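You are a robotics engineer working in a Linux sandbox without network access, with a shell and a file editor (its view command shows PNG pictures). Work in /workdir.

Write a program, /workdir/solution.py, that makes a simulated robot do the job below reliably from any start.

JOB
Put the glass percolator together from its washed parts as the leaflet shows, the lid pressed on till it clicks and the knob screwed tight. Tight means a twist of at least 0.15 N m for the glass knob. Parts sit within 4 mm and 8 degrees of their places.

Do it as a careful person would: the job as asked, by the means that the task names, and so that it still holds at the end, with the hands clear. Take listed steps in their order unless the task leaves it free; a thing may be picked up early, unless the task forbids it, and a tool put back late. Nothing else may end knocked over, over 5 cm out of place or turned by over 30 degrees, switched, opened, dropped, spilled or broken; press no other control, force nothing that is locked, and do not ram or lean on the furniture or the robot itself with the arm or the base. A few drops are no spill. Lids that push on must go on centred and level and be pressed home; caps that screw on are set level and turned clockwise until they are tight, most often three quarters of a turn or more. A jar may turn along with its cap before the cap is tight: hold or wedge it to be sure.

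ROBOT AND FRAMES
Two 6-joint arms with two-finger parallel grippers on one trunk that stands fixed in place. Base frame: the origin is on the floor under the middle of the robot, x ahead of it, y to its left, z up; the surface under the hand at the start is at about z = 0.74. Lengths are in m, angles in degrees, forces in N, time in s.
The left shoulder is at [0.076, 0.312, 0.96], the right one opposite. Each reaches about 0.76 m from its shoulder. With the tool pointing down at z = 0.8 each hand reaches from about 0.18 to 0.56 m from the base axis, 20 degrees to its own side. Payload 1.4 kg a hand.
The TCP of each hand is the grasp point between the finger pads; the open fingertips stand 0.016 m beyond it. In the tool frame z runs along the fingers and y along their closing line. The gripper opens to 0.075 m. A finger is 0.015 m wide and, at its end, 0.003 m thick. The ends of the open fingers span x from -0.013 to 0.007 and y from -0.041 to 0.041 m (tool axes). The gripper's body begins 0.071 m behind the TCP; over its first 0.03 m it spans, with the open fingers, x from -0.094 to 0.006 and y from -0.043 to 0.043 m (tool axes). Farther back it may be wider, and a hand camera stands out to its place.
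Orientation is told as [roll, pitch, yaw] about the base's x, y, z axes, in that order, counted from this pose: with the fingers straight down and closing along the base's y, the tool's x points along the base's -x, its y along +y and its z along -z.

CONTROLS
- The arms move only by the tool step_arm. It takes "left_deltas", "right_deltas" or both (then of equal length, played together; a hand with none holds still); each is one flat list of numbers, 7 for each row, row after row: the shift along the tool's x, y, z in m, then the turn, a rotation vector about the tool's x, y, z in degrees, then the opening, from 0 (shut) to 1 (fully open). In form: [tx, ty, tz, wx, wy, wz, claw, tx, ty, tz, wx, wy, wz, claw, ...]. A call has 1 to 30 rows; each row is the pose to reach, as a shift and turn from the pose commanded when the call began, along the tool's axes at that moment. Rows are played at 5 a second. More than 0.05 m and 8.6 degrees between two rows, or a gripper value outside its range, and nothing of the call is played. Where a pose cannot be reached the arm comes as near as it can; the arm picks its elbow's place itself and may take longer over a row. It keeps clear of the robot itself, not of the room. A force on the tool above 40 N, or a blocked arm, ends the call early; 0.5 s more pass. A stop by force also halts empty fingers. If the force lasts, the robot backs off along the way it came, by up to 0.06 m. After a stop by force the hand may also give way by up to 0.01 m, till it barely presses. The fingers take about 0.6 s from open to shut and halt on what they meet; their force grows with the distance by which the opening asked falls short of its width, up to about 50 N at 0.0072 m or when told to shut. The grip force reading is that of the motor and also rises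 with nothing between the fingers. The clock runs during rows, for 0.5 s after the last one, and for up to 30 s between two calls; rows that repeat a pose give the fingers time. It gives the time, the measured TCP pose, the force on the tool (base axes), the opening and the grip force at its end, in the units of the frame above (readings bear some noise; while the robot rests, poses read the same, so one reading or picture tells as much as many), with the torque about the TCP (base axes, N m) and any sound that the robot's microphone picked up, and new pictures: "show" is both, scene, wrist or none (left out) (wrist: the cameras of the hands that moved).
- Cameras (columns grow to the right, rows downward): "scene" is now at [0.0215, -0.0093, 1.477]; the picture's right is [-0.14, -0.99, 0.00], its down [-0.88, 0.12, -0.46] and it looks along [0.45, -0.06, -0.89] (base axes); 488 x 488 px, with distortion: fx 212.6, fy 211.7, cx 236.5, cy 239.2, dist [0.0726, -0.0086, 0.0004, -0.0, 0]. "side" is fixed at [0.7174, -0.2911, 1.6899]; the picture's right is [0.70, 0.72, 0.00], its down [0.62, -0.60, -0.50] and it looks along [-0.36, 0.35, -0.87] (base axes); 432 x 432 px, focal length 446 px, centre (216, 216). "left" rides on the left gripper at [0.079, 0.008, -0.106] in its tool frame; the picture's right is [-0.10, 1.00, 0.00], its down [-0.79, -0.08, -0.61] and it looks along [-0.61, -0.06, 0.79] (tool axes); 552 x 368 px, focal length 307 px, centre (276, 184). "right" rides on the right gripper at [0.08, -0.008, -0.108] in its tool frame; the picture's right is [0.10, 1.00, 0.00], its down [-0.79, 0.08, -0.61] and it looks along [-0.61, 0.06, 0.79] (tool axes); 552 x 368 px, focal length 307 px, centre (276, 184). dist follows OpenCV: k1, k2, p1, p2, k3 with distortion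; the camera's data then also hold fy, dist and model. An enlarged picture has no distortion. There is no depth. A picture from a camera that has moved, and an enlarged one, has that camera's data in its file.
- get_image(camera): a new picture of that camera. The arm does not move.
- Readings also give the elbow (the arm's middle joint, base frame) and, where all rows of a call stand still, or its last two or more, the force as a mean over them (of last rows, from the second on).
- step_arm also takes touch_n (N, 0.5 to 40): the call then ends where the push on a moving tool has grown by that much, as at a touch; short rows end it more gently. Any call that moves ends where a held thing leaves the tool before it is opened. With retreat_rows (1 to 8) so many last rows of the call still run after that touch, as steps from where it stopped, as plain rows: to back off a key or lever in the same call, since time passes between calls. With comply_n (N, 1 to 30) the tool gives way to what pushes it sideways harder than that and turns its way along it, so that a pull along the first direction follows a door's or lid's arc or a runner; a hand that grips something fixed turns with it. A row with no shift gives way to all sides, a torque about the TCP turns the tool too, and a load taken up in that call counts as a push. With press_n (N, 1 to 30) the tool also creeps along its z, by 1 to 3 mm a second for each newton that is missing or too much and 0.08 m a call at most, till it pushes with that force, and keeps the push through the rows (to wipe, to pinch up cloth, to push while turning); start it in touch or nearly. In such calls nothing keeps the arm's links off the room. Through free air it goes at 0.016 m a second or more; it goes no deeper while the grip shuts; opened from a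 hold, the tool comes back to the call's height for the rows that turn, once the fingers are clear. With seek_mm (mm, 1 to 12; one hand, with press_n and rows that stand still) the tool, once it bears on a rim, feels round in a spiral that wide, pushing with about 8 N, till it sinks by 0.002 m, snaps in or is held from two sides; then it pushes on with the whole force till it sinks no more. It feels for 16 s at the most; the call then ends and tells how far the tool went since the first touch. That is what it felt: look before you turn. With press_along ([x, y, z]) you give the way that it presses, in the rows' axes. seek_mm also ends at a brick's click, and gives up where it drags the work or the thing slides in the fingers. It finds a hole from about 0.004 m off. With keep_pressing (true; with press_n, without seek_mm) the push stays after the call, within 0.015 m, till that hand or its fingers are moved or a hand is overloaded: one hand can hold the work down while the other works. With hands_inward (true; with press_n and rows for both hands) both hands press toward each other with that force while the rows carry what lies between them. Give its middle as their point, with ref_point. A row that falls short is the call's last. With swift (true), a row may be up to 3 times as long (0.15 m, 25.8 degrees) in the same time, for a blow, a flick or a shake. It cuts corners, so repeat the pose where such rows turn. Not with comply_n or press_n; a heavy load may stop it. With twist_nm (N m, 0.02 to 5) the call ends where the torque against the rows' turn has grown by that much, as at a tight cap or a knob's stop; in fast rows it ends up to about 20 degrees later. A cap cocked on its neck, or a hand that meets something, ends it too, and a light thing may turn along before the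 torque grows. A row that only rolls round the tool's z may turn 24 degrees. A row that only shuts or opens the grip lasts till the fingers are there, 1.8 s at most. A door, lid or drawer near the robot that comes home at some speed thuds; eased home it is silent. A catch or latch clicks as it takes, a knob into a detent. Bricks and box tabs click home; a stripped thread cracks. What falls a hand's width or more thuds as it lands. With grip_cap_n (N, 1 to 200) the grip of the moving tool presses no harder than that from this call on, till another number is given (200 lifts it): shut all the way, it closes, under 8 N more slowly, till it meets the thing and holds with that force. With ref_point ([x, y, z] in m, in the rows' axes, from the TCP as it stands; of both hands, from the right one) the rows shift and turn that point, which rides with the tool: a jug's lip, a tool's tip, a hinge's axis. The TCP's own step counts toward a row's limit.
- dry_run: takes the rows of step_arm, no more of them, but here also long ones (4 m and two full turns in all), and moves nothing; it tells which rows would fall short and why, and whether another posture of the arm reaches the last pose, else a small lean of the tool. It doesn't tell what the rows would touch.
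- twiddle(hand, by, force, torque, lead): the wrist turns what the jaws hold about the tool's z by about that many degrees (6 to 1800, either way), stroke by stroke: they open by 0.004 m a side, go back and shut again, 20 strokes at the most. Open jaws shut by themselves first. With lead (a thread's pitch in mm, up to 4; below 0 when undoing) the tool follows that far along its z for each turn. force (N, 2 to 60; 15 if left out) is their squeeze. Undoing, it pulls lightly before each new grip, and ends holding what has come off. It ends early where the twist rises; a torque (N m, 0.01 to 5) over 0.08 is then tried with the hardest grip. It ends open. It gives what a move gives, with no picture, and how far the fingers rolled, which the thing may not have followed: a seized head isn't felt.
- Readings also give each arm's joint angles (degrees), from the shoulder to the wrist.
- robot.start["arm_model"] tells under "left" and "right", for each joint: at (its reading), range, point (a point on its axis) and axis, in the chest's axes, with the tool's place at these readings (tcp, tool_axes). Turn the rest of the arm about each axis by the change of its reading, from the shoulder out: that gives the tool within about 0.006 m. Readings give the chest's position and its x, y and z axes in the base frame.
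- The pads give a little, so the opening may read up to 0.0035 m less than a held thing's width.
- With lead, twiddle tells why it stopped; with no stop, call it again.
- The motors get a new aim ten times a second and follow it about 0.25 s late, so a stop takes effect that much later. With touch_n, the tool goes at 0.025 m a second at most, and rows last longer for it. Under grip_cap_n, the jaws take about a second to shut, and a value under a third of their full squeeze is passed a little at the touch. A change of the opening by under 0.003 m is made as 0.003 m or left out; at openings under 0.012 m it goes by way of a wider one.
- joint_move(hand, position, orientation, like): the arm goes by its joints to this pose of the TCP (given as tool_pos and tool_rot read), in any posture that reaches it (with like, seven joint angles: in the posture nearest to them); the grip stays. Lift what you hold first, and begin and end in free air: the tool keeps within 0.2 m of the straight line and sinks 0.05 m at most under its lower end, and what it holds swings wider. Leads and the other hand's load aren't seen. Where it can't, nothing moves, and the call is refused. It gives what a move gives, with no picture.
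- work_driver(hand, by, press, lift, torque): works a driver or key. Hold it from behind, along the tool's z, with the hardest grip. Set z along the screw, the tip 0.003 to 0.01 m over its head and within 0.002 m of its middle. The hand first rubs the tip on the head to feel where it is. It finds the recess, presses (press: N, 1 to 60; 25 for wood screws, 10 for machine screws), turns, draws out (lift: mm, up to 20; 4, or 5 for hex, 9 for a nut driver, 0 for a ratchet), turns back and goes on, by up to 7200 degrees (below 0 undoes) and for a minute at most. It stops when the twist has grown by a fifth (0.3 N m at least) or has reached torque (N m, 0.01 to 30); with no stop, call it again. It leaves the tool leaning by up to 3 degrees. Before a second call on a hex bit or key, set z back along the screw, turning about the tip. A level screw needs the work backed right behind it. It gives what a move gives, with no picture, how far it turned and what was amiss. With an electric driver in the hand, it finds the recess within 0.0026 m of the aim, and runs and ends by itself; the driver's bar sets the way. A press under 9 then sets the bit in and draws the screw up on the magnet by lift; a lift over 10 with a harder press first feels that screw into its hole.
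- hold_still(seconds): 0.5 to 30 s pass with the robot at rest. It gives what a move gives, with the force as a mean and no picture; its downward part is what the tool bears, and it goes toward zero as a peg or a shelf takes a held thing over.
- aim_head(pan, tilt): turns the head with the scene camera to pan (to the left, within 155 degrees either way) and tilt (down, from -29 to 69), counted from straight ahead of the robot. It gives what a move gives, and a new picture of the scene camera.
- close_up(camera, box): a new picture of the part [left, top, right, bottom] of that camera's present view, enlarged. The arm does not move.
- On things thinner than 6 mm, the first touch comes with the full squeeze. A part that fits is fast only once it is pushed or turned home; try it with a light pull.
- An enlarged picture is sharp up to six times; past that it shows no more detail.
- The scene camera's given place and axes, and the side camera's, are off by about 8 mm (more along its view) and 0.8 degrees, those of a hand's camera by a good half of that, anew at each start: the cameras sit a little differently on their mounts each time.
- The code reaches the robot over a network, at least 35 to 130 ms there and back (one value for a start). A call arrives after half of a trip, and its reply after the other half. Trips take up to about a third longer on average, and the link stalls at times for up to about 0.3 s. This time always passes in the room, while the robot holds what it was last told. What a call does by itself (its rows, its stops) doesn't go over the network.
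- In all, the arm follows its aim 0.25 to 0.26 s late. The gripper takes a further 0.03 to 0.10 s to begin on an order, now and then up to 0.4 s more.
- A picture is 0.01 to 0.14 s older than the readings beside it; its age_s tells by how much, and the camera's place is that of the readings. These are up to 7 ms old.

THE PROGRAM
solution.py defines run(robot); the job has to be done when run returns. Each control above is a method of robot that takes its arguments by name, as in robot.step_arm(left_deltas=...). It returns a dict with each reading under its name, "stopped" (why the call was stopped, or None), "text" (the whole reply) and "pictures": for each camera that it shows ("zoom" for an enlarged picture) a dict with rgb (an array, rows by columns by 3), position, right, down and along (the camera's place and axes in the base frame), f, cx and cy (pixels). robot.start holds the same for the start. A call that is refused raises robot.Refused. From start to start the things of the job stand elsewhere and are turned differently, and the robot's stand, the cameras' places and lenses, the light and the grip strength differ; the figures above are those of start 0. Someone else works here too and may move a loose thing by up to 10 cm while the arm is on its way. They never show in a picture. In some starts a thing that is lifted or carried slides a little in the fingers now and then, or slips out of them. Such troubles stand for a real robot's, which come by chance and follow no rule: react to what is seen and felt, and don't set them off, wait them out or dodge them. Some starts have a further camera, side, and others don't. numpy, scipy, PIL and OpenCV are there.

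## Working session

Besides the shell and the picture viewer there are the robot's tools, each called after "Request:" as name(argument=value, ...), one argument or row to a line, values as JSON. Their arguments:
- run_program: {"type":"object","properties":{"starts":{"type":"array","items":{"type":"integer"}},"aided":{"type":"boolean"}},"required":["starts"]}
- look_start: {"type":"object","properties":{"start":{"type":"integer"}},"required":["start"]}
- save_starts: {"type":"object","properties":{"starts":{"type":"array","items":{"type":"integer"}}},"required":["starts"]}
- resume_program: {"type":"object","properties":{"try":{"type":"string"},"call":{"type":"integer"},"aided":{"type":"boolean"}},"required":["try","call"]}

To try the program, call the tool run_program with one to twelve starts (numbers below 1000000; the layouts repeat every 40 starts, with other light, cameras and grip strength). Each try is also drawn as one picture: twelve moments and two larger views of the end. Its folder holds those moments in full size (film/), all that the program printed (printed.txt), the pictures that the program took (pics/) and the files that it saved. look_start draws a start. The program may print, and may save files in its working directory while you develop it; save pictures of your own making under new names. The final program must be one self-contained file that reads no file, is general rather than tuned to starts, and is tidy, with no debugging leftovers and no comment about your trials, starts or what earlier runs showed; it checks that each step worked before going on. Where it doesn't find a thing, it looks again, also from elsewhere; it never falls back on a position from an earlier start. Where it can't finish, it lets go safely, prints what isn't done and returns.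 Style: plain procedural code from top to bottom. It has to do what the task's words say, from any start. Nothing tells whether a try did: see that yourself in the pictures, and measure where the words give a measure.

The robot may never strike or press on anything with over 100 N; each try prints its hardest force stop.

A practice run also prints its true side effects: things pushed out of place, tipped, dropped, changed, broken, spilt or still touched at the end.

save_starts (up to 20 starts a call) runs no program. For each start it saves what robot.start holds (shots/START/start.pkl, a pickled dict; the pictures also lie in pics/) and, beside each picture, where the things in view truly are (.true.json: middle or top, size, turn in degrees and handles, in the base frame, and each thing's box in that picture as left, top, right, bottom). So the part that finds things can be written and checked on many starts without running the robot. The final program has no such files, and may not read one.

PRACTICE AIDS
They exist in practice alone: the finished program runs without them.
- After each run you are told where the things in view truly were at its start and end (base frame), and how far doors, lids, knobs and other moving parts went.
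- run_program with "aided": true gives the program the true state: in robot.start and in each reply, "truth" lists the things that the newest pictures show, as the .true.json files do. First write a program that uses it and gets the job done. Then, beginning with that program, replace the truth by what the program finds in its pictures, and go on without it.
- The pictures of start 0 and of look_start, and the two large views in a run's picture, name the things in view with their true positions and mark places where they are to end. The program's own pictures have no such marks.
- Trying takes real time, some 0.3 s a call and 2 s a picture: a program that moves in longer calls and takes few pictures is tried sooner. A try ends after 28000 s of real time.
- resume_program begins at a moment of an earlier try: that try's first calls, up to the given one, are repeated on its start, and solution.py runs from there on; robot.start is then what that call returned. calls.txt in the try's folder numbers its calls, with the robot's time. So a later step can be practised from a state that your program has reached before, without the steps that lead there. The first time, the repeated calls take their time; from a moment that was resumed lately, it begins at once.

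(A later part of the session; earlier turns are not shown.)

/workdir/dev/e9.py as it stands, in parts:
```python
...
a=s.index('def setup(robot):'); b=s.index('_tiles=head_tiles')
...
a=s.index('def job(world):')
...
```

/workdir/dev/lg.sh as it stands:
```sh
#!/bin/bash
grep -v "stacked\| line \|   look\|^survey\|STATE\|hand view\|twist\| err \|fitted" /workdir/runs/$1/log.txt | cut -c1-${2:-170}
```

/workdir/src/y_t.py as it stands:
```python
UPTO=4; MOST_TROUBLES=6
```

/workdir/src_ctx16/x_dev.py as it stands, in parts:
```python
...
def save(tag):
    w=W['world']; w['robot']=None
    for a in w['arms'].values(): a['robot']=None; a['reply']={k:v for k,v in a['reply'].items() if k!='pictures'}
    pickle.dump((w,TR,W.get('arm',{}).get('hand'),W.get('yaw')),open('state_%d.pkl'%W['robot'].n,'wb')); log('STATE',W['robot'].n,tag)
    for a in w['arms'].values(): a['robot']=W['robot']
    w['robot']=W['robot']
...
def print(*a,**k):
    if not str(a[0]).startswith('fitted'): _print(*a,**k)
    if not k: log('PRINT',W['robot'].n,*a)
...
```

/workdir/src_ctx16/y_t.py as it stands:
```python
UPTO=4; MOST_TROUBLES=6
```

```bash
cd /workdir; sed -n 385,400p runs/085_start262/calls.txt; sed -n 410,424p runs/085_start262/calls.txt;  sed -n 650,664p runs/085_start262/calls.txt; ls runs/085_start262/pics/*.png | wc -l; python3 - <<'E'
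import glob,os
f=sorted(glob.glob('/workdir/runs/085_start262/pics/*_scene.png')); print([os.path.basename(x) for x in f])
E
cat src/i_knob.py
```

```text
385 599.6 s close_up
386 599.9 s close_up
387 602.7 s step_arm
388 602.8 s close_up
389 604.2 s step_arm
390 605.6 s step_arm
391 607.6 s step_arm
392 607.7 s close_up
393 608.1 s close_up
394 608.4 s close_up
395 612.7 s step_arm
396 619.4 s step_arm
397 622.8 s step_arm
398 624.0 s aim_head
399 624.1 s close_up
400 624.2 s close_up
410 639.2 s close_up
411 642.0 s step_arm
412 642.1 s close_up
413 643.5 s step_arm
414 645.6 s step_arm
415 645.7 s close_up
416 646.0 s close_up
417 646.3 s close_up
418 650.5 s step_arm
419 657.2 s step_arm
420 660.4 s step_arm
421 661.6 s aim_head
422 661.7 s close_up
423 661.8 s close_up
424 661.9 s close_up
650 1023.1 s close_up
651 1025.3 s step_arm
652 1027.1 s step_arm
653 1027.2 s close_up
654 1029.5 s step_arm
655 1030.7 s step_arm
656 1031.9 s step_arm
657 1033.2 s step_arm
658 1033.3 s close_up
659 1034.7 s step_arm
660 1039.5 s step_arm
661 1044.3 s step_arm
662 1045.4 s aim_head
663 1045.6 s close_up
664 1045.7 s close_up
281
['000_scene.png', '014_scene.png', '327_scene.png', '442_scene.png', '466_scene.png', '508_scene.png', '530_scene.png', '713_scene.png']


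# ---------------------------------------------------------------- screwing the knob tight

TIGHT, MOST_TURN = 0.15, 1700
LIGHT_PRESS, HARD_PRESS = 16, 27


def twist(arm, by, force):
    """Turn the held knob clockwise about the vertical while pressing on it. Gives the torque that this took."""
    start, middle = tool_pose(arm), carry(arm["grasp"], UP * 0.01)
    centre = carry(start, middle)
    turns = turn(np.outer(np.radians(np.linspace(0, by, 4)[1:]), -UP))
    shove(arm, frame(turns, centre - turns @ centre) @ start, middle, force)
    now, reply = tool_pose(arm), arm["reply"]
    lever = now[:3, 3] - carry(now, middle)
    return (reply[arm["hand"] + "_torque"] + np.cross(lever, reply.get(arm["hand"] + "_mean force", arm["force"])))[2]


def grip_knob(world, arm, yaw, pitch):
    """Turn the open hand round the knob to that yaw and grip it."""
    height = PLACE[KNOB][1] - 0.002
    now = heading(tool_pose(arm)[:3, 1]) - 90
    yaws = np.linspace(yaw + (now - yaw + 180) % 360 - 180, yaw, 8)
    poses = grip_pose(KNOB, pot_axis(world, height + 0.003), yaws, pitch)
    glide(arm, inverse(arm, poses, joints(arm), 1.0)[0], pace=0.8)
    see_pot(world, arm, 0.006)
    at = pot_axis(world, height)
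    settle(arm, PAD, carry(grip_pose(KNOB, at, yaw, pitch), PAD), 0.001, 0.0012)
    set_gap(arm, 0, grip_cap_n=200)
    send(arm, [arm["aim"]] * 2)
    if arm["opening"] < GRIP[KNOB][0] - 0.007:
        raise Trouble("the knob is not in the fingers")
    arm["grasp"] = np.linalg.inv(tool_pose(arm)) @ upright(at)


def best_stroke(world):
    """The arm and pitch that turn the knob best, and the yaws between which they can.
    An arm that has begun goes on, since only it knows what the loose knob feels like."""
    at, strokes = pot_axis(world, PLACE[KNOB][1]), []
    for arm in [arm for arm in world["arms"].values() if len(arm["idle"]) > 4] or world["arms"].values():
        yaws = heading(at - arm["base"]) + YAWS
        for pitch in (-10, -16, -22, -28, -34):
            cost = postures(world, arm, grip_pose(KNOB, at, yaws, pitch), UP * 0.02, wide_gap(KNOB), (POT, KNOB))[1]
            cost += retry_cost(world, arm, yaws, pitch)
            strokes += [(cost[k:k + steps + 1].max() + 6 / steps - pitch / 20, arm, pitch, yaws[k + steps], yaws[k])
                        for steps in (8, 6, 4, 2) for k in range(len(yaws) - steps)]
    best = min(strokes, key=lambda x: x[0])
    if best[0] == np.inf:
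        raise Trouble("the hand has no room to turn the knob")
    return best[1:]


def stroke(arm, by, idle, stiff):
    """Turn the knob by up to so much, step by step, and note the torque of each step as idle or as stiff.
    While the knob is stiff it is pressed hard, so that lid and pot stay put. Gives True once it is tight."""
    force = 0
    while by > 0:
        want, step = (HARD_PRESS, 6.0) if stiff else (LIGHT_PRESS, 12.0)
        if force != want:
            force = want
            press(arm, PAD, force)
        torque = twist(arm, step, force)
        extra = torque - np.median(idle) if len(idle) > 4 else 0.0
        note("twist", KNOB, by=by, torque=torque, extra=extra, force=force)
        by -= step
        if extra > 0.08:
            stiff.append(extra)
        else:
            idle.append(torque)
            stiff.clear()
        if len(stiff) > 3 and np.mean(stiff[-3:]) > TIGHT + 0.05:
            return True
        if len(stiff) > 9 and np.mean(np.sort(stiff)[-4:]) > TIGHT:
            return True
    return False


def screw_knob(world):
    """Run the knob down stroke by stroke till it is tight."""
    arm, pitch, first, last = best_stroke(world)
    note("stroke", KNOB, left=arm["hand"] == "left", pitch=pitch, first=first, last=last)
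    world["failed"].append((arm["hand"], (first + last) / 2, pitch))
    park(world, arm["other"])
    at = pot_axis(world, PLACE[KNOB][1])
    come_to_pot(world, arm, [grip_pose(KNOB, at + UP * 0.035, (first + last) / 2, pitch)], wide_gap(KNOB))
    for height in (0.035, 0.004):
        reach(arm, grip_pose(KNOB, pot_axis(world, PLACE[KNOB][1] + height), (first + last) / 2, pitch), pace=0.5)
    idle, stiff, tight = arm["idle"], arm["stiff"], False
    for _ in range(int(MOST_TURN / (first - last))):
        grip_knob(world, arm, first, pitch)
        tight = stroke(arm, first - last, idle, stiff)
        press(arm, PAD, 0)
        set_gap(arm, wide_gap(KNOB))
        if tight or len(stiff) > 30:
            break
    rise(arm, 0.035, pace=0.5)
    if not tight:
        raise Trouble("the knob does not get tight")
    see_pot(world, arm, 0.006)
    above = see_knob(world, arm)
    note("tight", KNOB)
    if above is not None and above > 0.002:
        stiff.clear()
        raise Trouble("the knob is stiff before it is down")
```

```bash
cd /workdir; cat src/e_eye.py
```

```text
# ---------------------------------------------------------------- seeing with the hands

def snap(arm, points, margin):
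    """An enlarged picture from the hand's camera that takes in these points and so much round them."""
    lens, size, tool = arm["lens"], arm["lens"]["size"], tool_pose(arm)
    uv, depth = project(dict(lens, camera=tool @ arm["mount"]), points)
    pad = margin * lens["f"] / max(depth.min(), 0.05)
    low, high = np.clip(uv.min(0) - pad, 0, size), np.clip(uv.max(0) + pad, 0, size)
    half = size * np.clip(((high - low) / size).max(), 0.17, 0.99) / 2
    middle = np.clip((low + high) / 2, half, size - half)
    reply = arm["robot"].close_up(camera=arm["hand"], box=np.r_[middle - half, middle + half].tolist())
    return hand_picture(reply["pictures"]["zoom"], arm)


def finger_model(gap):
    edges = []
    for corners in both_fingers(FINGER_OUTLINE, gap):
        for a, b in zip(corners, corners[1:]):
            points = np.linspace(a, b, int(np.linalg.norm(b - a) ** 0.7) + 3)[1:-1]
            edges.append(np.c_[points, np.tile(np.r_[unit(b - a), 0, 0], (len(points), 1))])
    return model([0, 0, 0, 0], *edges)


def find_mount(arm):
    """Find where the camera truly sits on the hand from the outlines of the fingers. Gives how well they fit."""
    mounts = []
    for gap in (0.025, 0.06):
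        set_gap(arm, gap)
        fingers, tool = finger_model(arm["opening"]), tool_pose(arm)
        pic = snap(arm, carry(tool, fingers["at"]), 0.01)
        pic["hulls"], pic["free"][:] = (), True
        pose = locate(fingers, [tool], pic, 0.012, 0.01, 8, tilt=0.4)[0]
        pose, score, _ = fit(fingers, pose, [pic], (0.004, 0.004, 0.004, 0.3, 0.3, 0.3), tool, (3, 2, 2))
        mounts.append((score, np.linalg.inv(pose) @ pic["camera"]))
    score, mount = max(mounts, key=lambda x: x[0])
    if score > 0.4:
        arm["mount"] = mount
    return score


def error_effect(arm, q, at):
    """How each of the arm's errors shifts a point that rides with the tool (mm) and tilts it (degrees)."""
    _, axes, points = forward(arm, q)
    effect = jacobian(np.vstack([axes, np.eye(3)[:2]]), np.vstack([points, arm["base"], arm["base"]]), at)
    return np.c_[np.vstack([1000 * effect[:3], np.degrees(effect[3:5])]), np.eye(5, 3)]


def believe(arm, error, doubt):
    rot = turn(np.radians(np.r_[error[6:8], 0]))
    arm["error"], arm["doubt"] = error, doubt
    arm["drift"] = frame(rot, arm["base"] - rot @ arm["base"] + error[8:] / 1000)


def correct(arm, effect, miss, noise):
    """One step of a Kalman filter on the arm's errors. A miss that is far too large is left out."""
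    spread = effect @ arm["doubt"] @ effect.T + noise
    use = np.abs(miss) < 3.5 * np.sqrt(np.diag(spread))
    use[:2] = use[:2].all()
    gain = arm["doubt"] @ effect[use].T @ np.linalg.inv(spread[use][:, use])
    believe(arm, arm["error"] + gain @ miss[use], arm["doubt"] - gain @ effect[use] @ arm["doubt"])


def ready_arm(arm):
    """What is known before the arm has seen anything: it sags, and its hand is turned more than it is shifted."""
    shot = arm["robot"].start["pictures"][arm["hand"]]
    arm["lens"] = {"f": shot["f"], "centre": np.array([shot["cx"], shot["cy"]]),
                   "size": np.array(shot["rgb"].shape[1::-1], float)}
    arm["mount"] = np.linalg.inv(tool_pose(arm)) @ camera_of(shot)
    arm["error"][7] = -1.0
    arm["doubt"] = np.diag(np.square([0.7, 0.3, 0.3, 2.0, 1.3, 2.0, 0.25, 0.5, 25, 25, 15]))
    at = np.r_[arm["base"][:2] * 0.7 + [0.36, 0], 0.8]
    effect = error_effect(arm, inverse(arm, frame(attitude(0, -20), at))[0], at)[:3]
    correct(arm, effect, [0, 0, -3.7] - effect @ arm["error"], np.diag(np.square([16, 16, 4])))
    arm["at first"] = arm["error"], arm["doubt"]


def distrust(arm):
    """A thing is not where the hand looked. It may have been moved, or so may one that the arm has learnt from."""
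    error, doubt = arm["at first"]
    believe(arm, (arm["error"] + error) / 2, doubt)


def unsure(arm, at):
    """How far aside from a known point of the table the hand may truly be."""
    effect = error_effect(arm, joints(arm), at)[:2]
    return 0.012 + 2.3 * np.sqrt(np.linalg.eigvalsh(effect @ arm["doubt"] @ effect.T).max()) / 1000


def learn(arm, seen, cov, known, within=3):
    """Correct the arm's errors by a thing that is known to stand upright there, within so many mm.
    Gives its pose as seen after that."""
    in_tool = np.linalg.inv(tool_pose(arm)) @ seen
    miss = np.r_[1000 * (known - seen[:3, 3]), np.degrees(np.cross(seen[:3, 2], UP)[:2])]
    scale = np.r_[1000, 1000, 1000, np.degrees([1, 1])]
    noise = 4 * cov[:5, :5] * np.outer(scale, scale) + np.diag(np.square([within, within, 0.8, 0.35, 0.35]))
    arm["doubt"] = arm["doubt"] + np.diag(np.square([0, 0, 0, 0.08, 0.08, 0.08, 0, 0, 0.4, 0.4, 0.2]))
    correct(arm, error_effect(arm, joints(arm), seen[:3, 3]), miss, noise)
    return tool_pose(arm) @ in_tool
```

```bash
cd /workdir; ls runs/085_start262/pics/*.png | sed 's/.*\///' | awk -F_ '$1>425 && $1<470 || $1>690 && $1<715' | tr '\n' ' '; python3 - <<'E'
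import glob,os
from PIL import Image
d='/workdir/runs/085_start262/pics/'
fs=sorted(glob.glob(d+'*_zoom.png'))
def before(n,k): return [f for f in fs if int(os.path.basename(f)[:3])<n][-k:]
L=before(442,4)+before(466,4)+before(713,4)
W=Image.new('RGB',(4*440,3*300))
for i,f in enumerate(L): W.paste(Image.open(f).convert('RGB').resize((440,293)),(i%4*440,i//4*300))
W.save('/workdir/tmp/a.png'); print(L)
E
```

```text
426_zoom.png 429_zoom.png 430_zoom.png 432_zoom.png 436_zoom.png 437_zoom.png 438_zoom.png 442_scene.png 443_zoom.png 444_zoom.png 445_zoom.png 446_zoom.png 447_zoom.png 448_zoom.png 449_zoom.png 450_zoom.png 453_zoom.png 454_zoom.png 456_zoom.png 459_zoom.png 460_zoom.png 461_zoom.png 466_scene.png 467_zoom.png 468_zoom.png 469_zoom.png 698_zoom.png 699_zoom.png 701_zoom.png 704_zoom.png 709_zoom.png 713_scene.png 714_zoom.png ['/workdir/runs/085_start262/pics/432_zoom.png', '/workdir/runs/085_start262/pics/436_zoom.png', '/workdir/runs/085_start262/pics/437_zoom.png', '/workdir/runs/085_start262/pics/438_zoom.png', '/workdir/runs/085_start262/pics/456_zoom.png', '/workdir/runs/085_start262/pics/459_zoom.png', '/workdir/runs/085_start262/pics/460_zoom.png', '/workdir/runs/085_start262/pics/461_zoom.png', '/workdir/runs/085_start262/pics/699_zoom.png', '/workdir/runs/085_start262/pics/701_zoom.png', '/workdir/runs/085_start262/pics/704_zoom.png', '/workdir/runs/085_start262/pics/709_zoom.png']
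```

View /workdir/tmp/a.png

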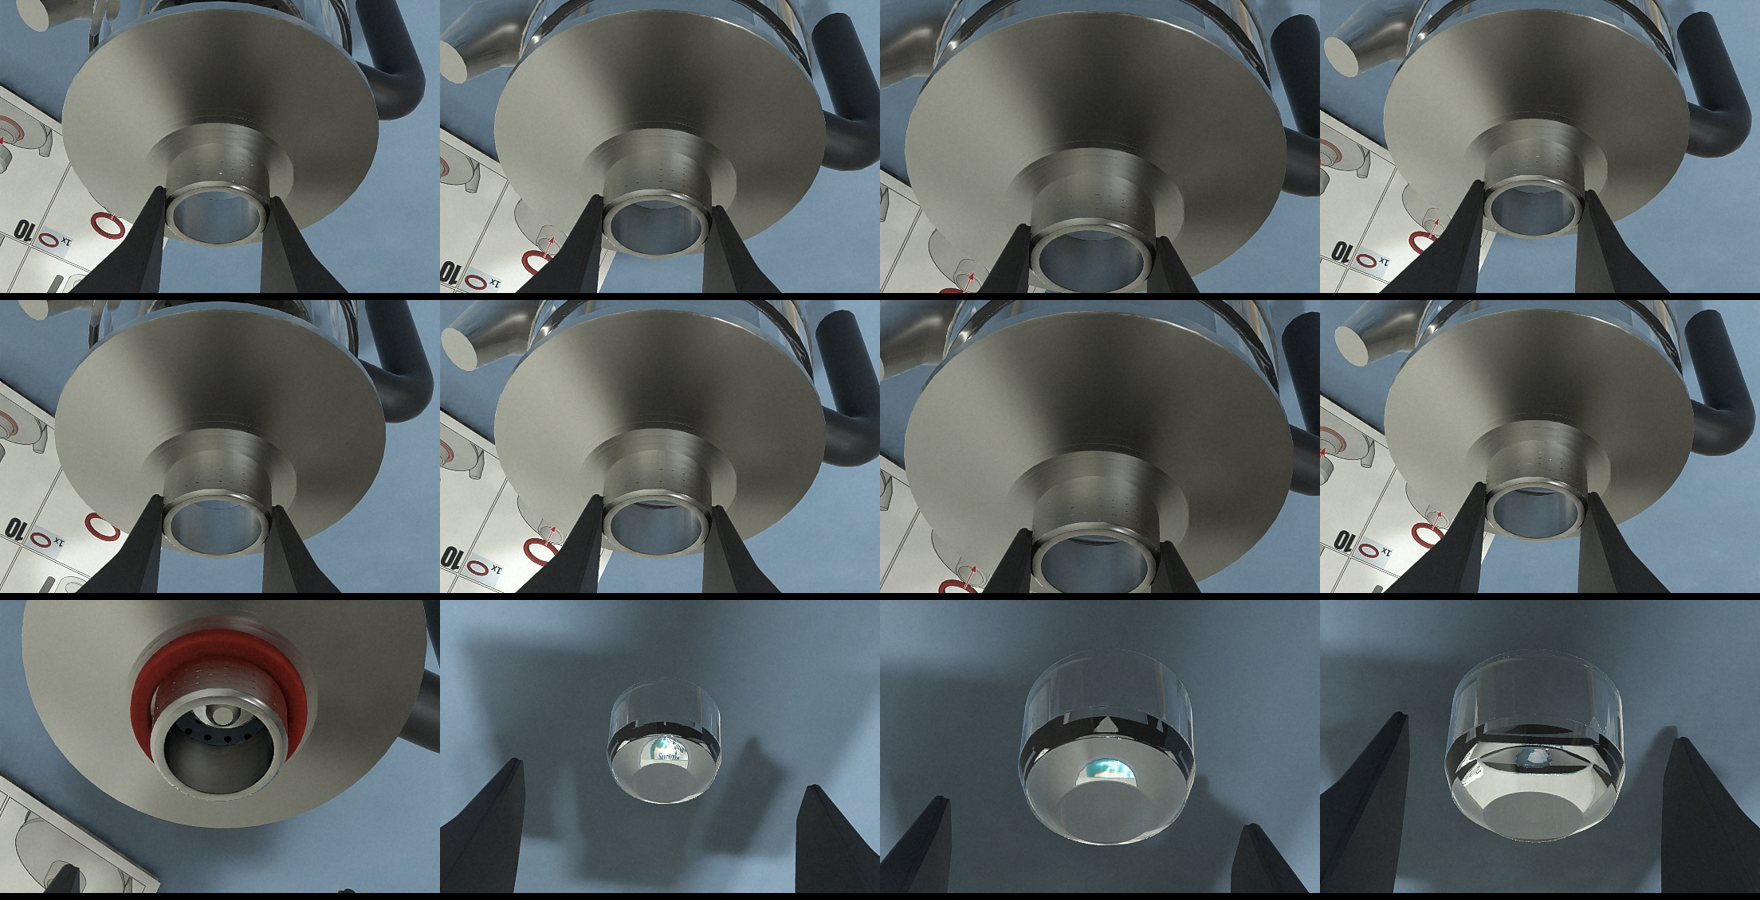

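```bash
cd /workdir; echo > src/y_t.py; dev/b.sh x_dev.py y_t.py; cat src/g_pick.py
```

```text
# ---------------------------------------------------------------- taking a part

# The part's width where it is gripped, how high above its underside the fingertips go, and the squeeze in N.
GRIP = {STEM: (0.0078, 0.095, 30), SPRING: (0.013, 0.004, 10), COLLAR: (0.020, 0.0015, 20), BASKET: (0.0124, 0.024, 30),
        FILTER: (0.021, 0.006, 20), PLATE: (0.0176, 0.004, 20), LID: (0.028, 0.0195, 40), RING: (0.0045, -0.005, 12),
        KNOB: (0.038, 0.004, 30), POT: (0.0027, 0.121, 30)}
# The share of its edges that a hand's camera has to find for the part to count as seen.
GOOD = {POT: 0.42, STEM: 0.3, SPRING: 0.25, COLLAR: 0.45, BASKET: 0.45, FILTER: 0.55, PLATE: 0.45, LID: 0.45,
        RING: 0.55, KNOB: 0.35}
# For a part that has tipped over: the tilts at which it rests, where along its axis it is gripped and its width there,
# and from how far askew it falls into the next better rest.
TIPPED = {STEM: ((100,), 0.095, 0.0078, 22), SPRING: ((90,), 0.009, 0.013, 15), COLLAR: ((90,), 0.0045, 0.020, 45),
          BASKET: ((90, 180), 0.018, 0.060, 28), FILTER: ((131, 180), 0.001, 0.053, 65),
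          PLATE: ((148, 180), 0.001, 0.059, 72), RING: ((24, 90), 0, 0.0045, 90), KNOB: ((90, 180), 0.010, 0.038, 25)}
PAD, TIP = np.array([-0.001, 0, 0.011]), FINGER_OUTLINE[2] * [1, 0, 1] / 1000
RING_WALL, SHUT = 0.0174, 0.0015
POT_BODY = np.array([[0.046, 0], [0.046, 0.13], [0, 0.13]])
YAWS = np.arange(-105, 106, 15.0)


def standing(pose):
    return pose[2, 2] > 0.8


def heart(name):
    """The point on the part's axis round which the most of it lies."""
    return UP * min(SIZE[name][1] / 2, 0.018)


def lowest(name, rot):
    """How far the part reaches down from its origin when it is turned like this."""
    profile = MODELS[name]["profile"] if name != SPRING else np.array([[0.0065, 0], [0.0065, 0.018]])
    return (profile @ [-np.hypot(*rot[:2, 2]), rot[2, 2]]).min()


def resting(name, at, yaw, tilt):
    """The pose of a part that rests with its heart over that point and its top tilted toward that yaw."""
    rot = Rotation.from_euler("yz", [tilt, yaw], degrees=True).as_matrix()
    return frame(rot, at - np.r_[(rot @ heart(name))[:2], lowest(name, rot)])


def foot(name, pose, yaw=0.0):
    """The point that a grip of the part is reckoned from: the middle of its underside, if it stands."""
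    ground = pose[2, 3] + lowest(name, pose[:3, :3])
    if name == RING:
        # On its blocks the ring has room beneath it. It is gripped a little inside of its wall's middle,
        # so that it can only tip toward the far side.
        wall = pose[2, 3] - RING_WALL * level(yaw - 90) @ pose[:3, 2]
        ground = -np.inf if ground > TABLE + 0.016 else ground - 0.0005
        return np.r_[(pose[:3, 3] + 0.001 * level(yaw + 90))[:2], max(wall, ground - GRIP[name][1])]
    if standing(pose) or name not in TIPPED:
        return pose[:3, 3]
    at = carry(pose, UP * TIPPED[name][1])
    return np.r_[at[:2], max(at[2] - 0.007, ground + 0.0015) - GRIP[name][1]]


def grip_pose(name, at, yaw, pitch):
    """The tool's pose that grips the part when it stands at that point."""
    rot = attitude(yaw, pitch)
    pos = at - rot @ (PAD + [0.002, RING_WALL, 0] if name == RING else PAD)
    pos[..., 2] = at[..., 2] + GRIP[name][1] - (rot[..., 2, :] @ FINGER_OUTLINE[1:3].T / 1000).min(-1)
    return frame(rot, pos)


def wide_gap(name, stands=True):
    if stands:
        return GRIP[name][0] + (0.014 if name in (BASKET, RING) else 0.02)
    return min(TIPPED[name][2] + 0.02, FULL_GAP)


def stand_off(world, name, at):
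    """From where the hand comes to a part: from above, and from the front where the part is close to the robot,
    as far as the pot leaves room there."""
    front = np.clip(0.26 - at[..., :1], 0, 0.04)
    if POT in world["parts"]:
        room = np.linalg.norm((at + [0.13, 0, 0] - pot_axis(world))[..., :2], axis=-1, keepdims=True) - 0.06
        front = np.clip(room, 0, front)
    return UP * (0.06 if name == STEM else 0.045) + level(0) * front


def postures(world, arm, goals, away, gap, skip):
    """Joint angles for these tool poses, and a cost for each:
    it has to be reached, also so far away, with room round it."""
    shape, cost = goals.shape[:-2], np.full(goals.shape[:-2], np.inf)
    q, high = np.zeros(shape + (6,)), np.zeros(shape + (6,))
    ok = np.hypot(*np.moveaxis(carry(goals, np.array([[-0.044, 0, -0.17]]))[..., 0, :2] - arm["base"][:2], -1, 0)) < 0.6
    for poses, out in ((goals, q), (shifted(goals, away), high)):
        if ok.any():
            out[ok], miss = inverse(arm, poses[ok], None if out is q else q[ok])
            ok[ok] = miss < 0.001
    if ok.any():
        room = np.minimum(*(clearance(world, arm, each[ok], gap, None, skip) for each in (q, high)))
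        straight = np.maximum(ELBOW[0] + 18 - np.minimum(q[ok][:, 2], high[ok][:, 2]), 0)
        cost[ok] = np.abs(q[ok][:, 5]) / 100 + (straight / 9) ** 2 + crowding(room)
    return q, cost


def vantage(world, arm, goals, points, aside, gap):
    """Joint angles from which the hand's camera takes in these points and so much round them, with few of them
    behind the hand, the pot or the robot's platform: for the first of these tool poses that will do, or for one
    that is farther back or leans less."""
    poses, cost = [], []
    for rank, goal in enumerate(goals):
        for back in (0, 0.025, 0.05, 0.08):
            for lean in (0, 10, 20):
                rot = turn(goal[:3, 1] * np.radians(lean)) @ goal[:3, :3]
                poses.append(frame(rot, goal[:3, 3] - back * np.cross(goal[:3, 1], UP)))
                cost.append(rank / len(goals) + back / 0.06 + lean / 15)
    q, miss = inverse(arm, np.array(poses))
    around = (points[:, None] + aside * level(np.arange(0, 360, 90))).reshape(-1, 3)
    own = [carry(arm["grasp"], MODELS[arm["held"]]["at"])] if arm["held"] else []
    hulls = [ConvexHull(corners).equations for corners in hand_bodies(gap) + own]
    platform = ConvexHull(box_corners(PLATFORM)).equations
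    for k, pose in enumerate(poses):
        uv = project(dict(arm["lens"], camera=pose @ arm["mount"]), around)[0]
        in_tool = carry(np.linalg.inv(pose), points)
        hidden = np.any([behind_hull(planes, in_tool, arm["mount"][:3, 3]) for planes in hulls], 0)
        eye = carry(pose, arm["mount"][:3, 3])
        hidden |= behind_hull(platform, points, eye)
        if POT in world["parts"]:
            hidden |= behind_solid(POT_BODY, points - pot_axis(world), eye - pot_axis(world))
        outside = np.maximum(np.maximum(-uv, uv - arm["lens"]["size"]), 0).max()
        cost[k] += min(outside / 15, 20) + 12 * hidden.mean() ** 2
    cost += np.minimum(crowding(clearance(world, arm, q, gap, load(arm))), 50) + 1000 * (miss > 0.002)
    if cost.min() > 50:
        raise Trouble("the %s hand has no room to look" % arm["hand"])
    return q[cost.argmin()]


def higher(pose):
    """This tool pose, and some above it from which the camera sees farther in under the robot's platform."""
    return [pose, shifted(pose, 0.07 * UP), shifted(pose, [0.04, 0, 0.13])]


def spun(pose, angles):
    return [pose @ frame(turn(UP * np.radians(angle)), np.zeros(3)) for angle in angles]


def locate_spring(pose, pic, aside):
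    """The spring's turns are all alike, so it fits nearly as well farther away and tilted: try such poses as well."""
    m = MODELS[SPRING]
    found = locate(m, spun(pose, range(0, 360, 30)), pic, aside, aside, spin=20)
    for _ in range(2):
        middle, axis = carry(found[0], heart(SPRING)), found[0][:3, 2]
        way = unit(middle - pic["camera"][:3, 3])
        deeper = np.linspace(-0.01, 0.01, 5)[:, None]
        rots = turn(11 * deeper * np.sign(way @ axis) * unit(np.cross(way, axis)))
        guesses = frame(rots, middle + deeper * way - rots @ middle) @ found[0]
        best = locate(m, [each for guess in guesses for each in spun(guess, (-35, 0, 35))], pic, 0.002, 0, 16, spin=20)
        if best[1] < found[1] + 0.01:
            break
        found = best
    return found


def look(arm, name, pose, aside, solids=()):
    """Find the part near that pose in a new picture.
    Gives its pose, the share of it that was found, and the covariance."""
    m = MODELS[name]
    pic = snap(arm, carry(pose, m["at"][m["at"][:, 2] > 0.1] if name == POT else m["at"]), aside + 0.003)
    pic["solids"] = solids
    if name == SPRING:
        return locate_spring(pose, pic, aside)
    found = locate(m, [pose], pic, aside, aside)
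    if aside > 0.01 and found[1] < GOOD[name] + 0.15:
        middle = carry(pose, m["at"].mean(0))
        rots = turn(level(np.arange(0, 360, 45)) * np.radians(4))
        again = locate(m, frame(rots, middle - rots @ middle) @ pose, pic, aside, aside, 8)
        return max(found, again, key=lambda x: x[1])
    # Of two fits that are about as good, the one that is nearer to what was expected is kept.
    near = fit(m, pose, [pic], (0.01, 0.01, 0.01, 6, 6, 0.01), spans=(4, 3, 2, 2))
    return near if near[1] > found[1] - 0.05 else found


def look_tipped(arm, name, at, aside):
    """Find the part near that point in any of the ways in which it can rest. Upright is the likeliest."""
    pic, finds = snap(arm, at[None] + heart(name), aside + max(SIZE[name])), []
    yaws = range(0, 180 if name == SPRING else 360, 5 if name == STEM else 10)
    for tilt in (0, *TIPPED[name][0]):
        poses = [resting(name, at, yaw, tilt) for yaw in (yaws if tilt % 180 else [0])]
        if name == SPRING:
            poses = [each for pose in poses for each in spun(pose, (0, 90, 180, 270))]
        deep = 0 if tilt % 180 else 0.02
        pose, score, cov = locate(MODELS[name], poses, pic, aside, deep, 12, spin=30 if name == SPRING else 0.01)
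        # Seen edge on, the rims of a part fit any straight line.
        finds.append((pose, min(score, 2 * least_found(MODELS[name], pose, pic)), cov))
    return max(finds, key=lambda x: x[1] + 0.03 * standing(x[0]))


def reach(arm, goal, **options):
    """Move the tool in a straight line to that pose, or as near to it as the joints allow."""
    now = tool_pose(arm)
    share = np.linspace(0, 1, 2 + int(np.linalg.norm(goal[:3, 3] - now[:3, 3]) / 0.012))[1:, None]
    rots = turn(share * turn_of(goal[:3, :3] @ now[:3, :3].T)) @ now[:3, :3]
    line = frame(rots, now[:3, 3] + share * (goal[:3, 3] - now[:3, 3]))
    path, miss = inverse(arm, line, joints(arm), 1.0)
    if miss.max() > 0.015:
        raise Trouble("the %s hand does not reach so far" % arm["hand"])
    glide(arm, path, **options)


def rise(arm, by, **options):
    reach(arm, shifted(tool_pose(arm), UP * by), **options)


def settle(arm, point, goal, aside, deep):
    """Bring a point that rides with the tool to the goal, within so much aside and so much in height.
    It goes no deeper once the hand bears on something."""
    for _ in range(3):
        at = carry(tool_pose(arm), point)
        if arm["force"][2] > BEARING:
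            goal = np.r_[goal[:2], max(goal[2], at[2] + 0.001)]
        if np.hypot(*(goal - at)[:2]) < aside and abs(goal[2] - at[2]) < deep:
            break
        tolerance = np.array([aside * 80, deep * 110, 9, aside * 150, 9, 9])
        creep(arm, way_to(arm, point, goal, [0, 1, 3]), tolerance)


def look_swung(arm, name):
    """Find the held part where it has swung round in the fingers. The ring can also roll round its own wall."""
    m, angles = MODELS[name], np.radians(np.arange(-60, 61, 12))
    rots = turn([[roll, pitch, 0] for roll in (angles if name == RING else [0]) for pitch in angles])
    poses = tool_pose(arm) @ frame(rots, PAD - rots @ PAD) @ arm["grasp"]
    pic = snap(arm, carry(poses, m["at"][::20]).reshape(-1, 3), 0.005)
    return locate(m, poses, pic, 0.008, 0, 12, tilt=12, spin=20 if name == SPRING else 0.01)


def see_grip(arm):
    """See how the part lies in the fingers. Gives whether that is still about as it was gripped."""
    name, before = arm["held"], tool_pose(arm) @ arm["grasp"]
    if arm["opening"] < max(GRIP[name][0] * 0.6 - 0.002, SHUT):
        raise Trouble("the %s is not in the fingers" % name)
    found = look(arm, name, before, 0.004)
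    if found[1] < GOOD[name] + 0.08:
        found = max(found, look(arm, name, before, 0.02), key=lambda x: x[1])
    if found[1] < GOOD[name] * 0.7:
        found = look_swung(arm, name)
        if found[1] < GOOD[name]:
            return False
    arm["grasp"] = np.linalg.inv(tool_pose(arm)) @ found[0]
    return angle_between(found[0][:3, 2], before[:3, 2]) < 18


def check_grip(arm):
    arm["slipped"] = not see_grip(arm)
    if arm["slipped"]:
        raise Trouble("the %s has slipped in the fingers" % arm["held"])


def on_table(arm, name, pose):
    """A fit that puts the part well under the table's top has the wrong scale: bring it up along the line of sight."""
    under = TABLE - pose[2, 3] - lowest(name, pose[:3, :3])
    line = carry(pose, heart(name)) - carry(tool_pose(arm), arm["mount"][:3, 3])
    return shifted(pose, line * under / line[2]) if under > 0.011 else pose


def is_hub(arm, pose, score):
    """Whether what looks like the collar is rather the hub of a bigger part."""
    at = upright(np.r_[pose[:2, 3], TABLE])
    return any(look(arm, name, at, 0.012)[1] > max(GOOD[name] + 0.1, score - 0.05) for name in (BASKET, FILTER, PLATE))


def sight(world, arm, name):
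    """Find the part from where the hand is about to take it, and note where it stands or lies."""
    pose, rough = world["parts"][name], name in world["rough"]
    aside = unsure(arm, pose[:3, 3]) + 0.008 * rough
    seen, score, cov = look(arm, name, pose, aside)
    may_lie = name in TIPPED and (rough or name == world["handled"] or not standing(pose))
    at, eye = carry(pose, heart(name)), carry(tool_pose(arm), arm["mount"][:3, 3])
    for window in (aside, 0.006) if may_lie and score < GOOD[name] + 0.22 else ():
        # First a wide look, then a close one at the best find.
        tipped = look_tipped(arm, name, np.r_[at[:2], rests_on(world, None, at)], window)
        seen, score, cov = tipped if tipped[1] > score + 0.03 else (seen, score, cov)
        line = carry(seen, heart(name)) - eye
        at = eye + line * (at[2] - eye[2]) / line[2]
    if score < GOOD[name] or name == COLLAR and rough and is_hub(arm, seen, score):
        world["not at"].append((name, pose[:3, 3]))
        del world["parts"][name]
        distrust(arm)
        raise Trouble("the %s is not where it was" % name)
    if min(seen[2, 2], pose[2, 2]) > 0.98:
        seen = learn(arm, seen, cov, pose[:3, 3], 12 if rough else 3)
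    world["parts"][name] = on_table(arm, name, seen)
    world["rough"].discard(name)
    return world["parts"][name]


def sight_again(arm, name, pose):
    """Find the part from close by. Near the robot its platform may hide it."""
    seen, score, _ = look(arm, name, pose, 0.006)
    if score < GOOD[name] + 0.15:
        wider = look(arm, name, pose, 0.015)
        seen, score, _ = wider if wider[1] > score + 0.03 else (seen, score, _)
    if score < 0.85 * GOOD[name] and pose[0, 3] > 0.24:
        raise Trouble("the %s is not under the hand" % name)
    # A weak fit that is far off is worth less than what was seen before.
    far = np.linalg.norm(carry(seen - pose, heart(name))) > 0.007
    return pose if score < GOOD[name] * (1 if far else 0.35) else on_table(arm, name, seen)


def grip(arm, name, pose):
    """Shut the fingers on the part that is at this pose. They draw it to their middle."""
    set_gap(arm, 0, grip_cap_n=GRIP[name][2])
    send(arm, [arm["aim"]] * 3)
    grasp = np.linalg.inv(tool_pose(arm)) @ pose
    centring = RING_WALL * (name == RING) - carry(grasp, UP * (GRIP[name][1] + 0.006))[1]
    arm["held"], arm["grasp"] = name, shifted(grasp, [0, centring, 0])


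def pick(world, arm, name, yaw, pitch):
    """Take the part and lift it. Gives False, with nothing touched, if it turns out to lie otherwise than was thought,
    or too far away."""
    before = world["parts"][name]
    at, gap = foot(name, before, yaw), wide_gap(name, standing(before))
    above = shifted(grip_pose(name, at, yaw, pitch), stand_off(world, name, at))
    points, wider = carry(before, MODELS[name]["at"][::9]), min(gap + 0.015, FULL_GAP)
    world["failed"].append((arm["hand"], yaw, pitch))
    travel(world, arm, vantage(world, arm, higher(above), points, unsure(arm, at) / 2, wider), wider)
    seen = sight(world, arm, name)
    if standing(seen) != standing(before) or not standing(seen) and angle_between(seen[:3, 2], before[:3, 2]) > 30:
        world["failed"].pop()
        return False
    if 0.25 < np.hypot(*seen[:2, 2]) and not standing(seen):
        yaw += (heading(seen[:3, 2]) - yaw + 90) % 180 - 90
    goal = grip_pose(name, foot(name, seen, yaw), yaw, pitch)
    if inverse(arm, goal, joints(arm), 1.0)[1] > 0.002:
        return False
    above = shifted(goal, stand_off(world, name, at))
    if np.linalg.norm(above - tool_pose(arm)) > 0.2 or np.hypot(*(above - tool_pose(arm))[:2, 3]) > 0.015:
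        reach(arm, above)
    for height in (SIZE[name][1] - GRIP[name][1] + 0.005 if standing(seen) else 0.02, 0):
        goal = shifted(grip_pose(name, foot(name, seen, yaw), yaw, pitch), UP * height)
        reach(arm, goal, gap=gap, pace=0.5, free=height > 0)
        if height == 0:
            settle(arm, PAD, carry(goal, PAD), 0.001, 0.003)
        seen = sight_again(arm, name, seen)
    goal = grip_pose(name, foot(name, seen, yaw), yaw, pitch)
    settle(arm, PAD, carry(goal, PAD), 0.001 if name == RING else 0.0015, 0.0015)
    grip(arm, name, seen)
    del world["parts"][name]
    world["not at"], world["over pot"], world["handled"] = [], None, name
    rise(arm, 0.015, pace=0.5)
    reach(arm, shifted(goal, stand_off(world, name, at)))
    arm["slipped"] = not see_grip(arm)
    world["failed"] = world["failed"][-1:] if arm["slipped"] else []
    return True


def let_go(arm, gap):
    set_gap(arm, gap)
    arm["held"], arm["slipped"] = None, False


def put_down(world, arm, at, yaw, pitch):
    """Set the held part on the table at that point."""
    name, rot = arm["held"], attitude(yaw, pitch)
    axis = rot @ arm["grasp"][:3, 2]
    if abs(axis[2]) > 0.8:
        askew = turn_of(swing(axis, UP * np.sign(axis[2])))
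        rot = turn(askew * min(1, np.radians(5) / np.linalg.norm(askew))) @ rot
    held = frame(rot, np.zeros(3)) @ arm["grasp"]
    low = min(held[2, 3] + lowest(name, held[:3, :3]), (FINGER_OUTLINE @ rot[2]).min() / 1000)
    goal = frame(rot, at - np.r_[carry(held, heart(name))[:2], low])
    travel(world, arm, inverse(arm, shifted(goal, UP * 0.03))[0])
    reach(arm, shifted(goal, UP * -0.003), pace=0.3, free=False)
    note("down", name)
    held = tool_pose(arm) @ arm["grasp"]
    let_go(arm, min(arm["opening"] + (0.014 if name in (BASKET, RING) else 0.02), FULL_GAP))
    tilt = min(angle_between(held[:3, 2], way) for way in ((UP, -UP) if name in (SPRING, COLLAR) else (UP,)))
    rest = 0 if name not in TIPPED or tilt < TIPPED[name][3] + 10 else TIPPED[name][0][0]
    world["parts"][name] = resting(name, np.r_[carry(held, heart(name))[:2], TABLE], heading(held[:3, 2]), rest)
    world["rough"].add(name)
    world["over pot"] = None
    rise(arm, max(0.04, TABLE + max(SIZE[name]) + 0.035 - tool_pose(arm)[2, 3]), pace=0.5)
```

Request:
run_program(
  starts=[262,202],
  aided=true,
)

```text
start 262: the program ran to its end; ended at 1514 s after 826 calls; force stops 0; side effects: pc lid on the floor; picture: runs/086_start262/film.png
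truly, at the start (base frame, m): percolator pot middle [0.432, 0.005, 0.806], turned 114.0 degrees; pump stem middle [0.292, 0.005, 0.811], turned -104.0 degrees; basket spring middle [0.573, 0.22, 0.746], turned -52.0 degrees; brass collar middle [0.422, 0.186, 0.744], turned 36.0 degrees; coffee basket middle [0.485, -0.148, 0.758], turned 164.0 degrees; mesh filter middle [0.52, -0.29, 0.75], turned 19.0 degrees; spreader plate middle [0.536, 0.194, 0.748], turned -87.0 degrees; sealing ring middle [0.192, 0.095, 0.762], turned -92.0 degrees; pot lid middle [0.218, -0.368, 0.756], turned 172.0 degrees; glass knob middle [0.364, -0.414, 0.754], turned 144.0 degrees; draining board middle [0.194, 0.145, 0.75], turned -92.0 degrees
truly, at the end (base frame, m): percolator pot middle [0.432, 0.005, 0.806], turned 114.0 degrees; pump stem middle [0.437, -0.006, 0.815], turned -95.0 degrees; basket spring middle [0.436, -0.006, 0.811], turned -113.0 degrees; brass collar middle [0.436, -0.007, 0.824], turned -3.0 degrees; coffee basket middle [0.436, -0.006, 0.847], turned -173.0 degrees; mesh filter middle [0.436, -0.006, 0.841], turned 43.0 degrees; spreader plate middle [0.436, -0.006, 0.872], turned -111.0 degrees; sealing ring middle [0.192, 0.095, 0.762], turned -92.0 degrees; pot lid middle [0.029, -0.552, 0.016], turned 102.0 degrees; glass knob middle [0.364, -0.414, 0.754], turned 144.0 degrees; draining board middle [0.194, 0.145, 0.75], turned -92.0 degrees
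pot lid: the right arm stopped: stopped in row 5 (right hand): the held thing left the tool; the commanded pose is now the measured one
pot lid: the pot is not where it was
pot lid: the pot is not where it was
pot lid: the pot is not where it was
pot lid: the right arm stopped: stopped in row 5 (right hand): the held thing left the tool; the commanded pose is now the measured one
pot lid: the pot is not where it was
pot lid: the right arm stopped: stopped in row 7 (right hand): the held thing left the tool; the commanded pose is now the measured one
pot lid: the pot lid is nowhere to be seen
pot lid: no hand can take the pot lid where it is
pot lid: the pot lid is not where it was
pot lid: the pot lid is nowhere to be seen
pot lid: no hand can take the pot lid where it is
giving up: the pot lid could not be fitted
not done: pot lid, sealing ring, glass knob
END 1098s [('stem', 4, 0), ('spring', 62, 180), ('collar', 80, 0), ('basket', 89, 0), ('filter', 91, 0), ('plate', 125, 0), ('lid', -740, 0), ('ring', 20, 0), ('knob', 0, 0)]

start 202: the program ran to its end; ended at 1109 s after 776 calls; force stops 0; side effects: none; picture: runs/086_start202/film.png
truly, at the start (base frame, m): percolator pot middle [0.441, 0.005, 0.806], turned -177.0 degrees; pump stem middle [0.599, 0.111, 0.811], turned 129.0 degrees; basket spring middle [0.598, 0.196, 0.749], turned -179.0 degrees; brass collar middle [0.437, 0.299, 0.744], turned -133.0 degrees; coffee basket middle [0.446, -0.116, 0.758], turned -59.0 degrees; mesh filter middle [0.439, -0.337, 0.75], turned 116.0 degrees; spreader plate middle [0.679, -0.063, 0.748], turned -91.0 degrees; sealing ring middle [0.416, 0.118, 0.762], turned -64.0 degrees; pot lid middle [0.512, -0.232, 0.756], turned 98.0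 degrees; glass knob middle [0.535, -0.418, 0.754], turned -93.0 degrees; draining board middle [0.394, 0.163, 0.75], turned -64.0 degrees
truly, at the end (base frame, m): percolator pot middle [0.441, 0.005, 0.806], turned -179.0 degrees; pump stem middle [0.453, 0.005, 0.815], turned 104.0 degrees; basket spring middle [0.452, 0.006, 0.811], turned 149.0 degrees; brass collar middle [0.453, 0.005, 0.824], turned -143.0 degrees; coffee basket middle [0.452, 0.005, 0.847], turned -49.0 degrees; mesh filter middle [0.453, 0.004, 0.841], turned 152.0 degrees; spreader plate middle [0.452, 0.005, 0.872], turned -71.0 degrees; sealing ring middle [0.454, 0.006, 0.885], turned 23.0 degrees; pot lid middle [0.454, 0.006, 0.881], turned 98.0 degrees; glass knob middle [0.454, 0.006, 0.901], turned -59.0 degrees
pot lid: the right arm stopped: stopped in row 6 (right hand): the held thing left the tool; the commanded pose is now the measured one
The percolator is put together.
END 1101s [('stem', 4, 0), ('spring', 62, 0), ('collar', 80, 0), ('basket', 89, 0), ('filter', 91, 0), ('plate', 125, 0), ('lid', 125, 0), ('ring', 143, 0), ('knob', 147, 0)]
```

```bash
cd /workdir; dev/lg.sh 086_start262 230 | grep -n -i "lid" | head -90
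```

```text
39:  305 route lid cost=3.53 left=0.0 yaw=-45.0 pitch=0.0 goal=[ 0.34 -0.3   0.74  0.    0.  ]
41:PRINT 323 pot lid: the right arm stopped: stopped in row 5 (right hand): the held thing left the tool; the commanded pose is now the measured one
42:  324 trouble lid  true-pot [-198.8  -369.22] z 0 tilt 0 F [-2.  1.  0.]
43:  336 route lid cost=0.9 left=0.0 yaw=60.0 pitch=-22.0 goal=0.0
44:  352 picked lid grasp=[ 8.46  0.07 35.18] open=29.1 pitch=-22.25 roll=-0.24 true-pot [-181.8  -368.22] z 44 tilt 0 | bel [-183.51 -370.02   44.08] F [ 0.  2. -1.]
45:PRINT 363 pot lid: the pot is not where it was
46:  364 trouble lid  true-pot [ 0.2  -1.22] z 141 tilt 0 | bel [ -4.11  -4.42 137.74] F [0. 0. 0.]
47:  380 down lid  true-pot [-100.8  -294.22] z -1 tilt 2 | bel [-105.38 -293.26   -3.48] F [ 1.  1. -1.]
48:  382 route lid cost=0.01 left=0.0 yaw=0.0 pitch=-22.0 goal=0.0
49:  395 picked lid grasp=[ 8.77 -0.08 35.05] open=28.8 pitch=-22.26 roll=0.11 true-pot [-101.8  -294.22] z 43 tilt 0 | bel [-104.17 -295.16   43.54] F [-1.  1. -1.]
50:PRINT 404 pot lid: the pot is not where it was
51:  405 trouble lid  true-pot [ 0.2  -3.22] z 131 tilt 1 | bel [ -4.53  -7.11 129.6 ] F [ 2.  2. -0.]
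52:PRINT 428 pot lid: the pot is not where it was
53:  429 trouble lid  true-pot [-0.8  -3.22] z 138 tilt 1 | bel [ -5.11  -5.89 134.42] F [-0. -1. -1.]
54:  445 down lid  true-pot [-104.8  -298.22] z 0 tilt 0 | bel [-107.91 -294.12   -0.97] F [-4.  0.  5.]
55:  447 route lid cost=0.01 left=0.0 yaw=0.0 pitch=-22.0 goal=0.0
57:PRINT 458 pot lid: the right arm stopped: stopped in row 5 (right hand): the held thing left the tool; the commanded pose is now the measured one
58:  459 trouble lid  true-pot [ -93.8  -293.22] z 0 tilt 0 F [ 0.  1. -2.]
59:  472 route lid cost=0.46 left=0.0 yaw=-30.0 pitch=-22.0 goal=0.0
60:  487 picked lid grasp=[10.71  0.01 36.99] open=28.8 pitch=-22.13 roll=-0.08 true-pot [ -94.8  -292.22] z 43 tilt 0 | bel [ -94.93 -293.83   44.1 ] F [-0. -0. -2.]
61:PRINT 499 pot lid: the pot is not where it was
62:  500 trouble lid  true-pot [ 2.2  -1.22] z 133 tilt 1 | bel [ -5.1   -5.41 130.74] F [4. 2. 1.]
64:PRINT 514 pot lid: the right arm stopped: stopped in row 7 (right hand): the held thing left the tool; the commanded pose is now the measured one
65:  515 trouble lid  true-pot [-581.8  -555.22] z -724 tilt 106 F [-0.  1.  1.]
66:PRINT 575 pot lid: the pot lid is nowhere to be seen
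67:  576 trouble lid  true-pot [-407.8  -546.22] z -740 tilt 0 F [-0.  0. -0.]
68:PRINT 636 pot lid: no hand can take the pot lid where it is
69:  637 trouble lid  true-pot [-407.8  -546.22] z -740 tilt 0 F [ 0.  0. -1.]
70:  698 route lid cost=3.99 left=0.0 yaw=15.0 pitch=10.0 goal=[ 0.28  0.    0.74 60.   10.  ]
71:PRINT 700 pot lid: the pot lid is not where it was
72:  701 trouble lid  true-pot [-407.8  -546.22] z -740 tilt 0 F [-1. -0.  0.]
73:PRINT 762 pot lid: the pot lid is nowhere to be seen
74:  763 trouble lid  true-pot [-407.8  -546.22] z -740 tilt 0 F [-2. -0. -1.]
75:PRINT 823 pot lid: no hand can take the pot lid where it is
76:  824 trouble lid  true-pot [-407.8  -546.22] z -740 tilt 0 F [ 1. -0.  1.]
77:PRINT 825 not done: pot lid, sealing ring, glass knob
78:PRINT 826 END 1098s [('stem', 4, 0), ('spring', 62, 180), ('collar', 80, 0), ('basket', 89, 0), ('filter', 91, 0), ('plate', 125, 0), ('lid', -740, 0), ('ring', 20, 0), ('knob', 0, 0)]
```

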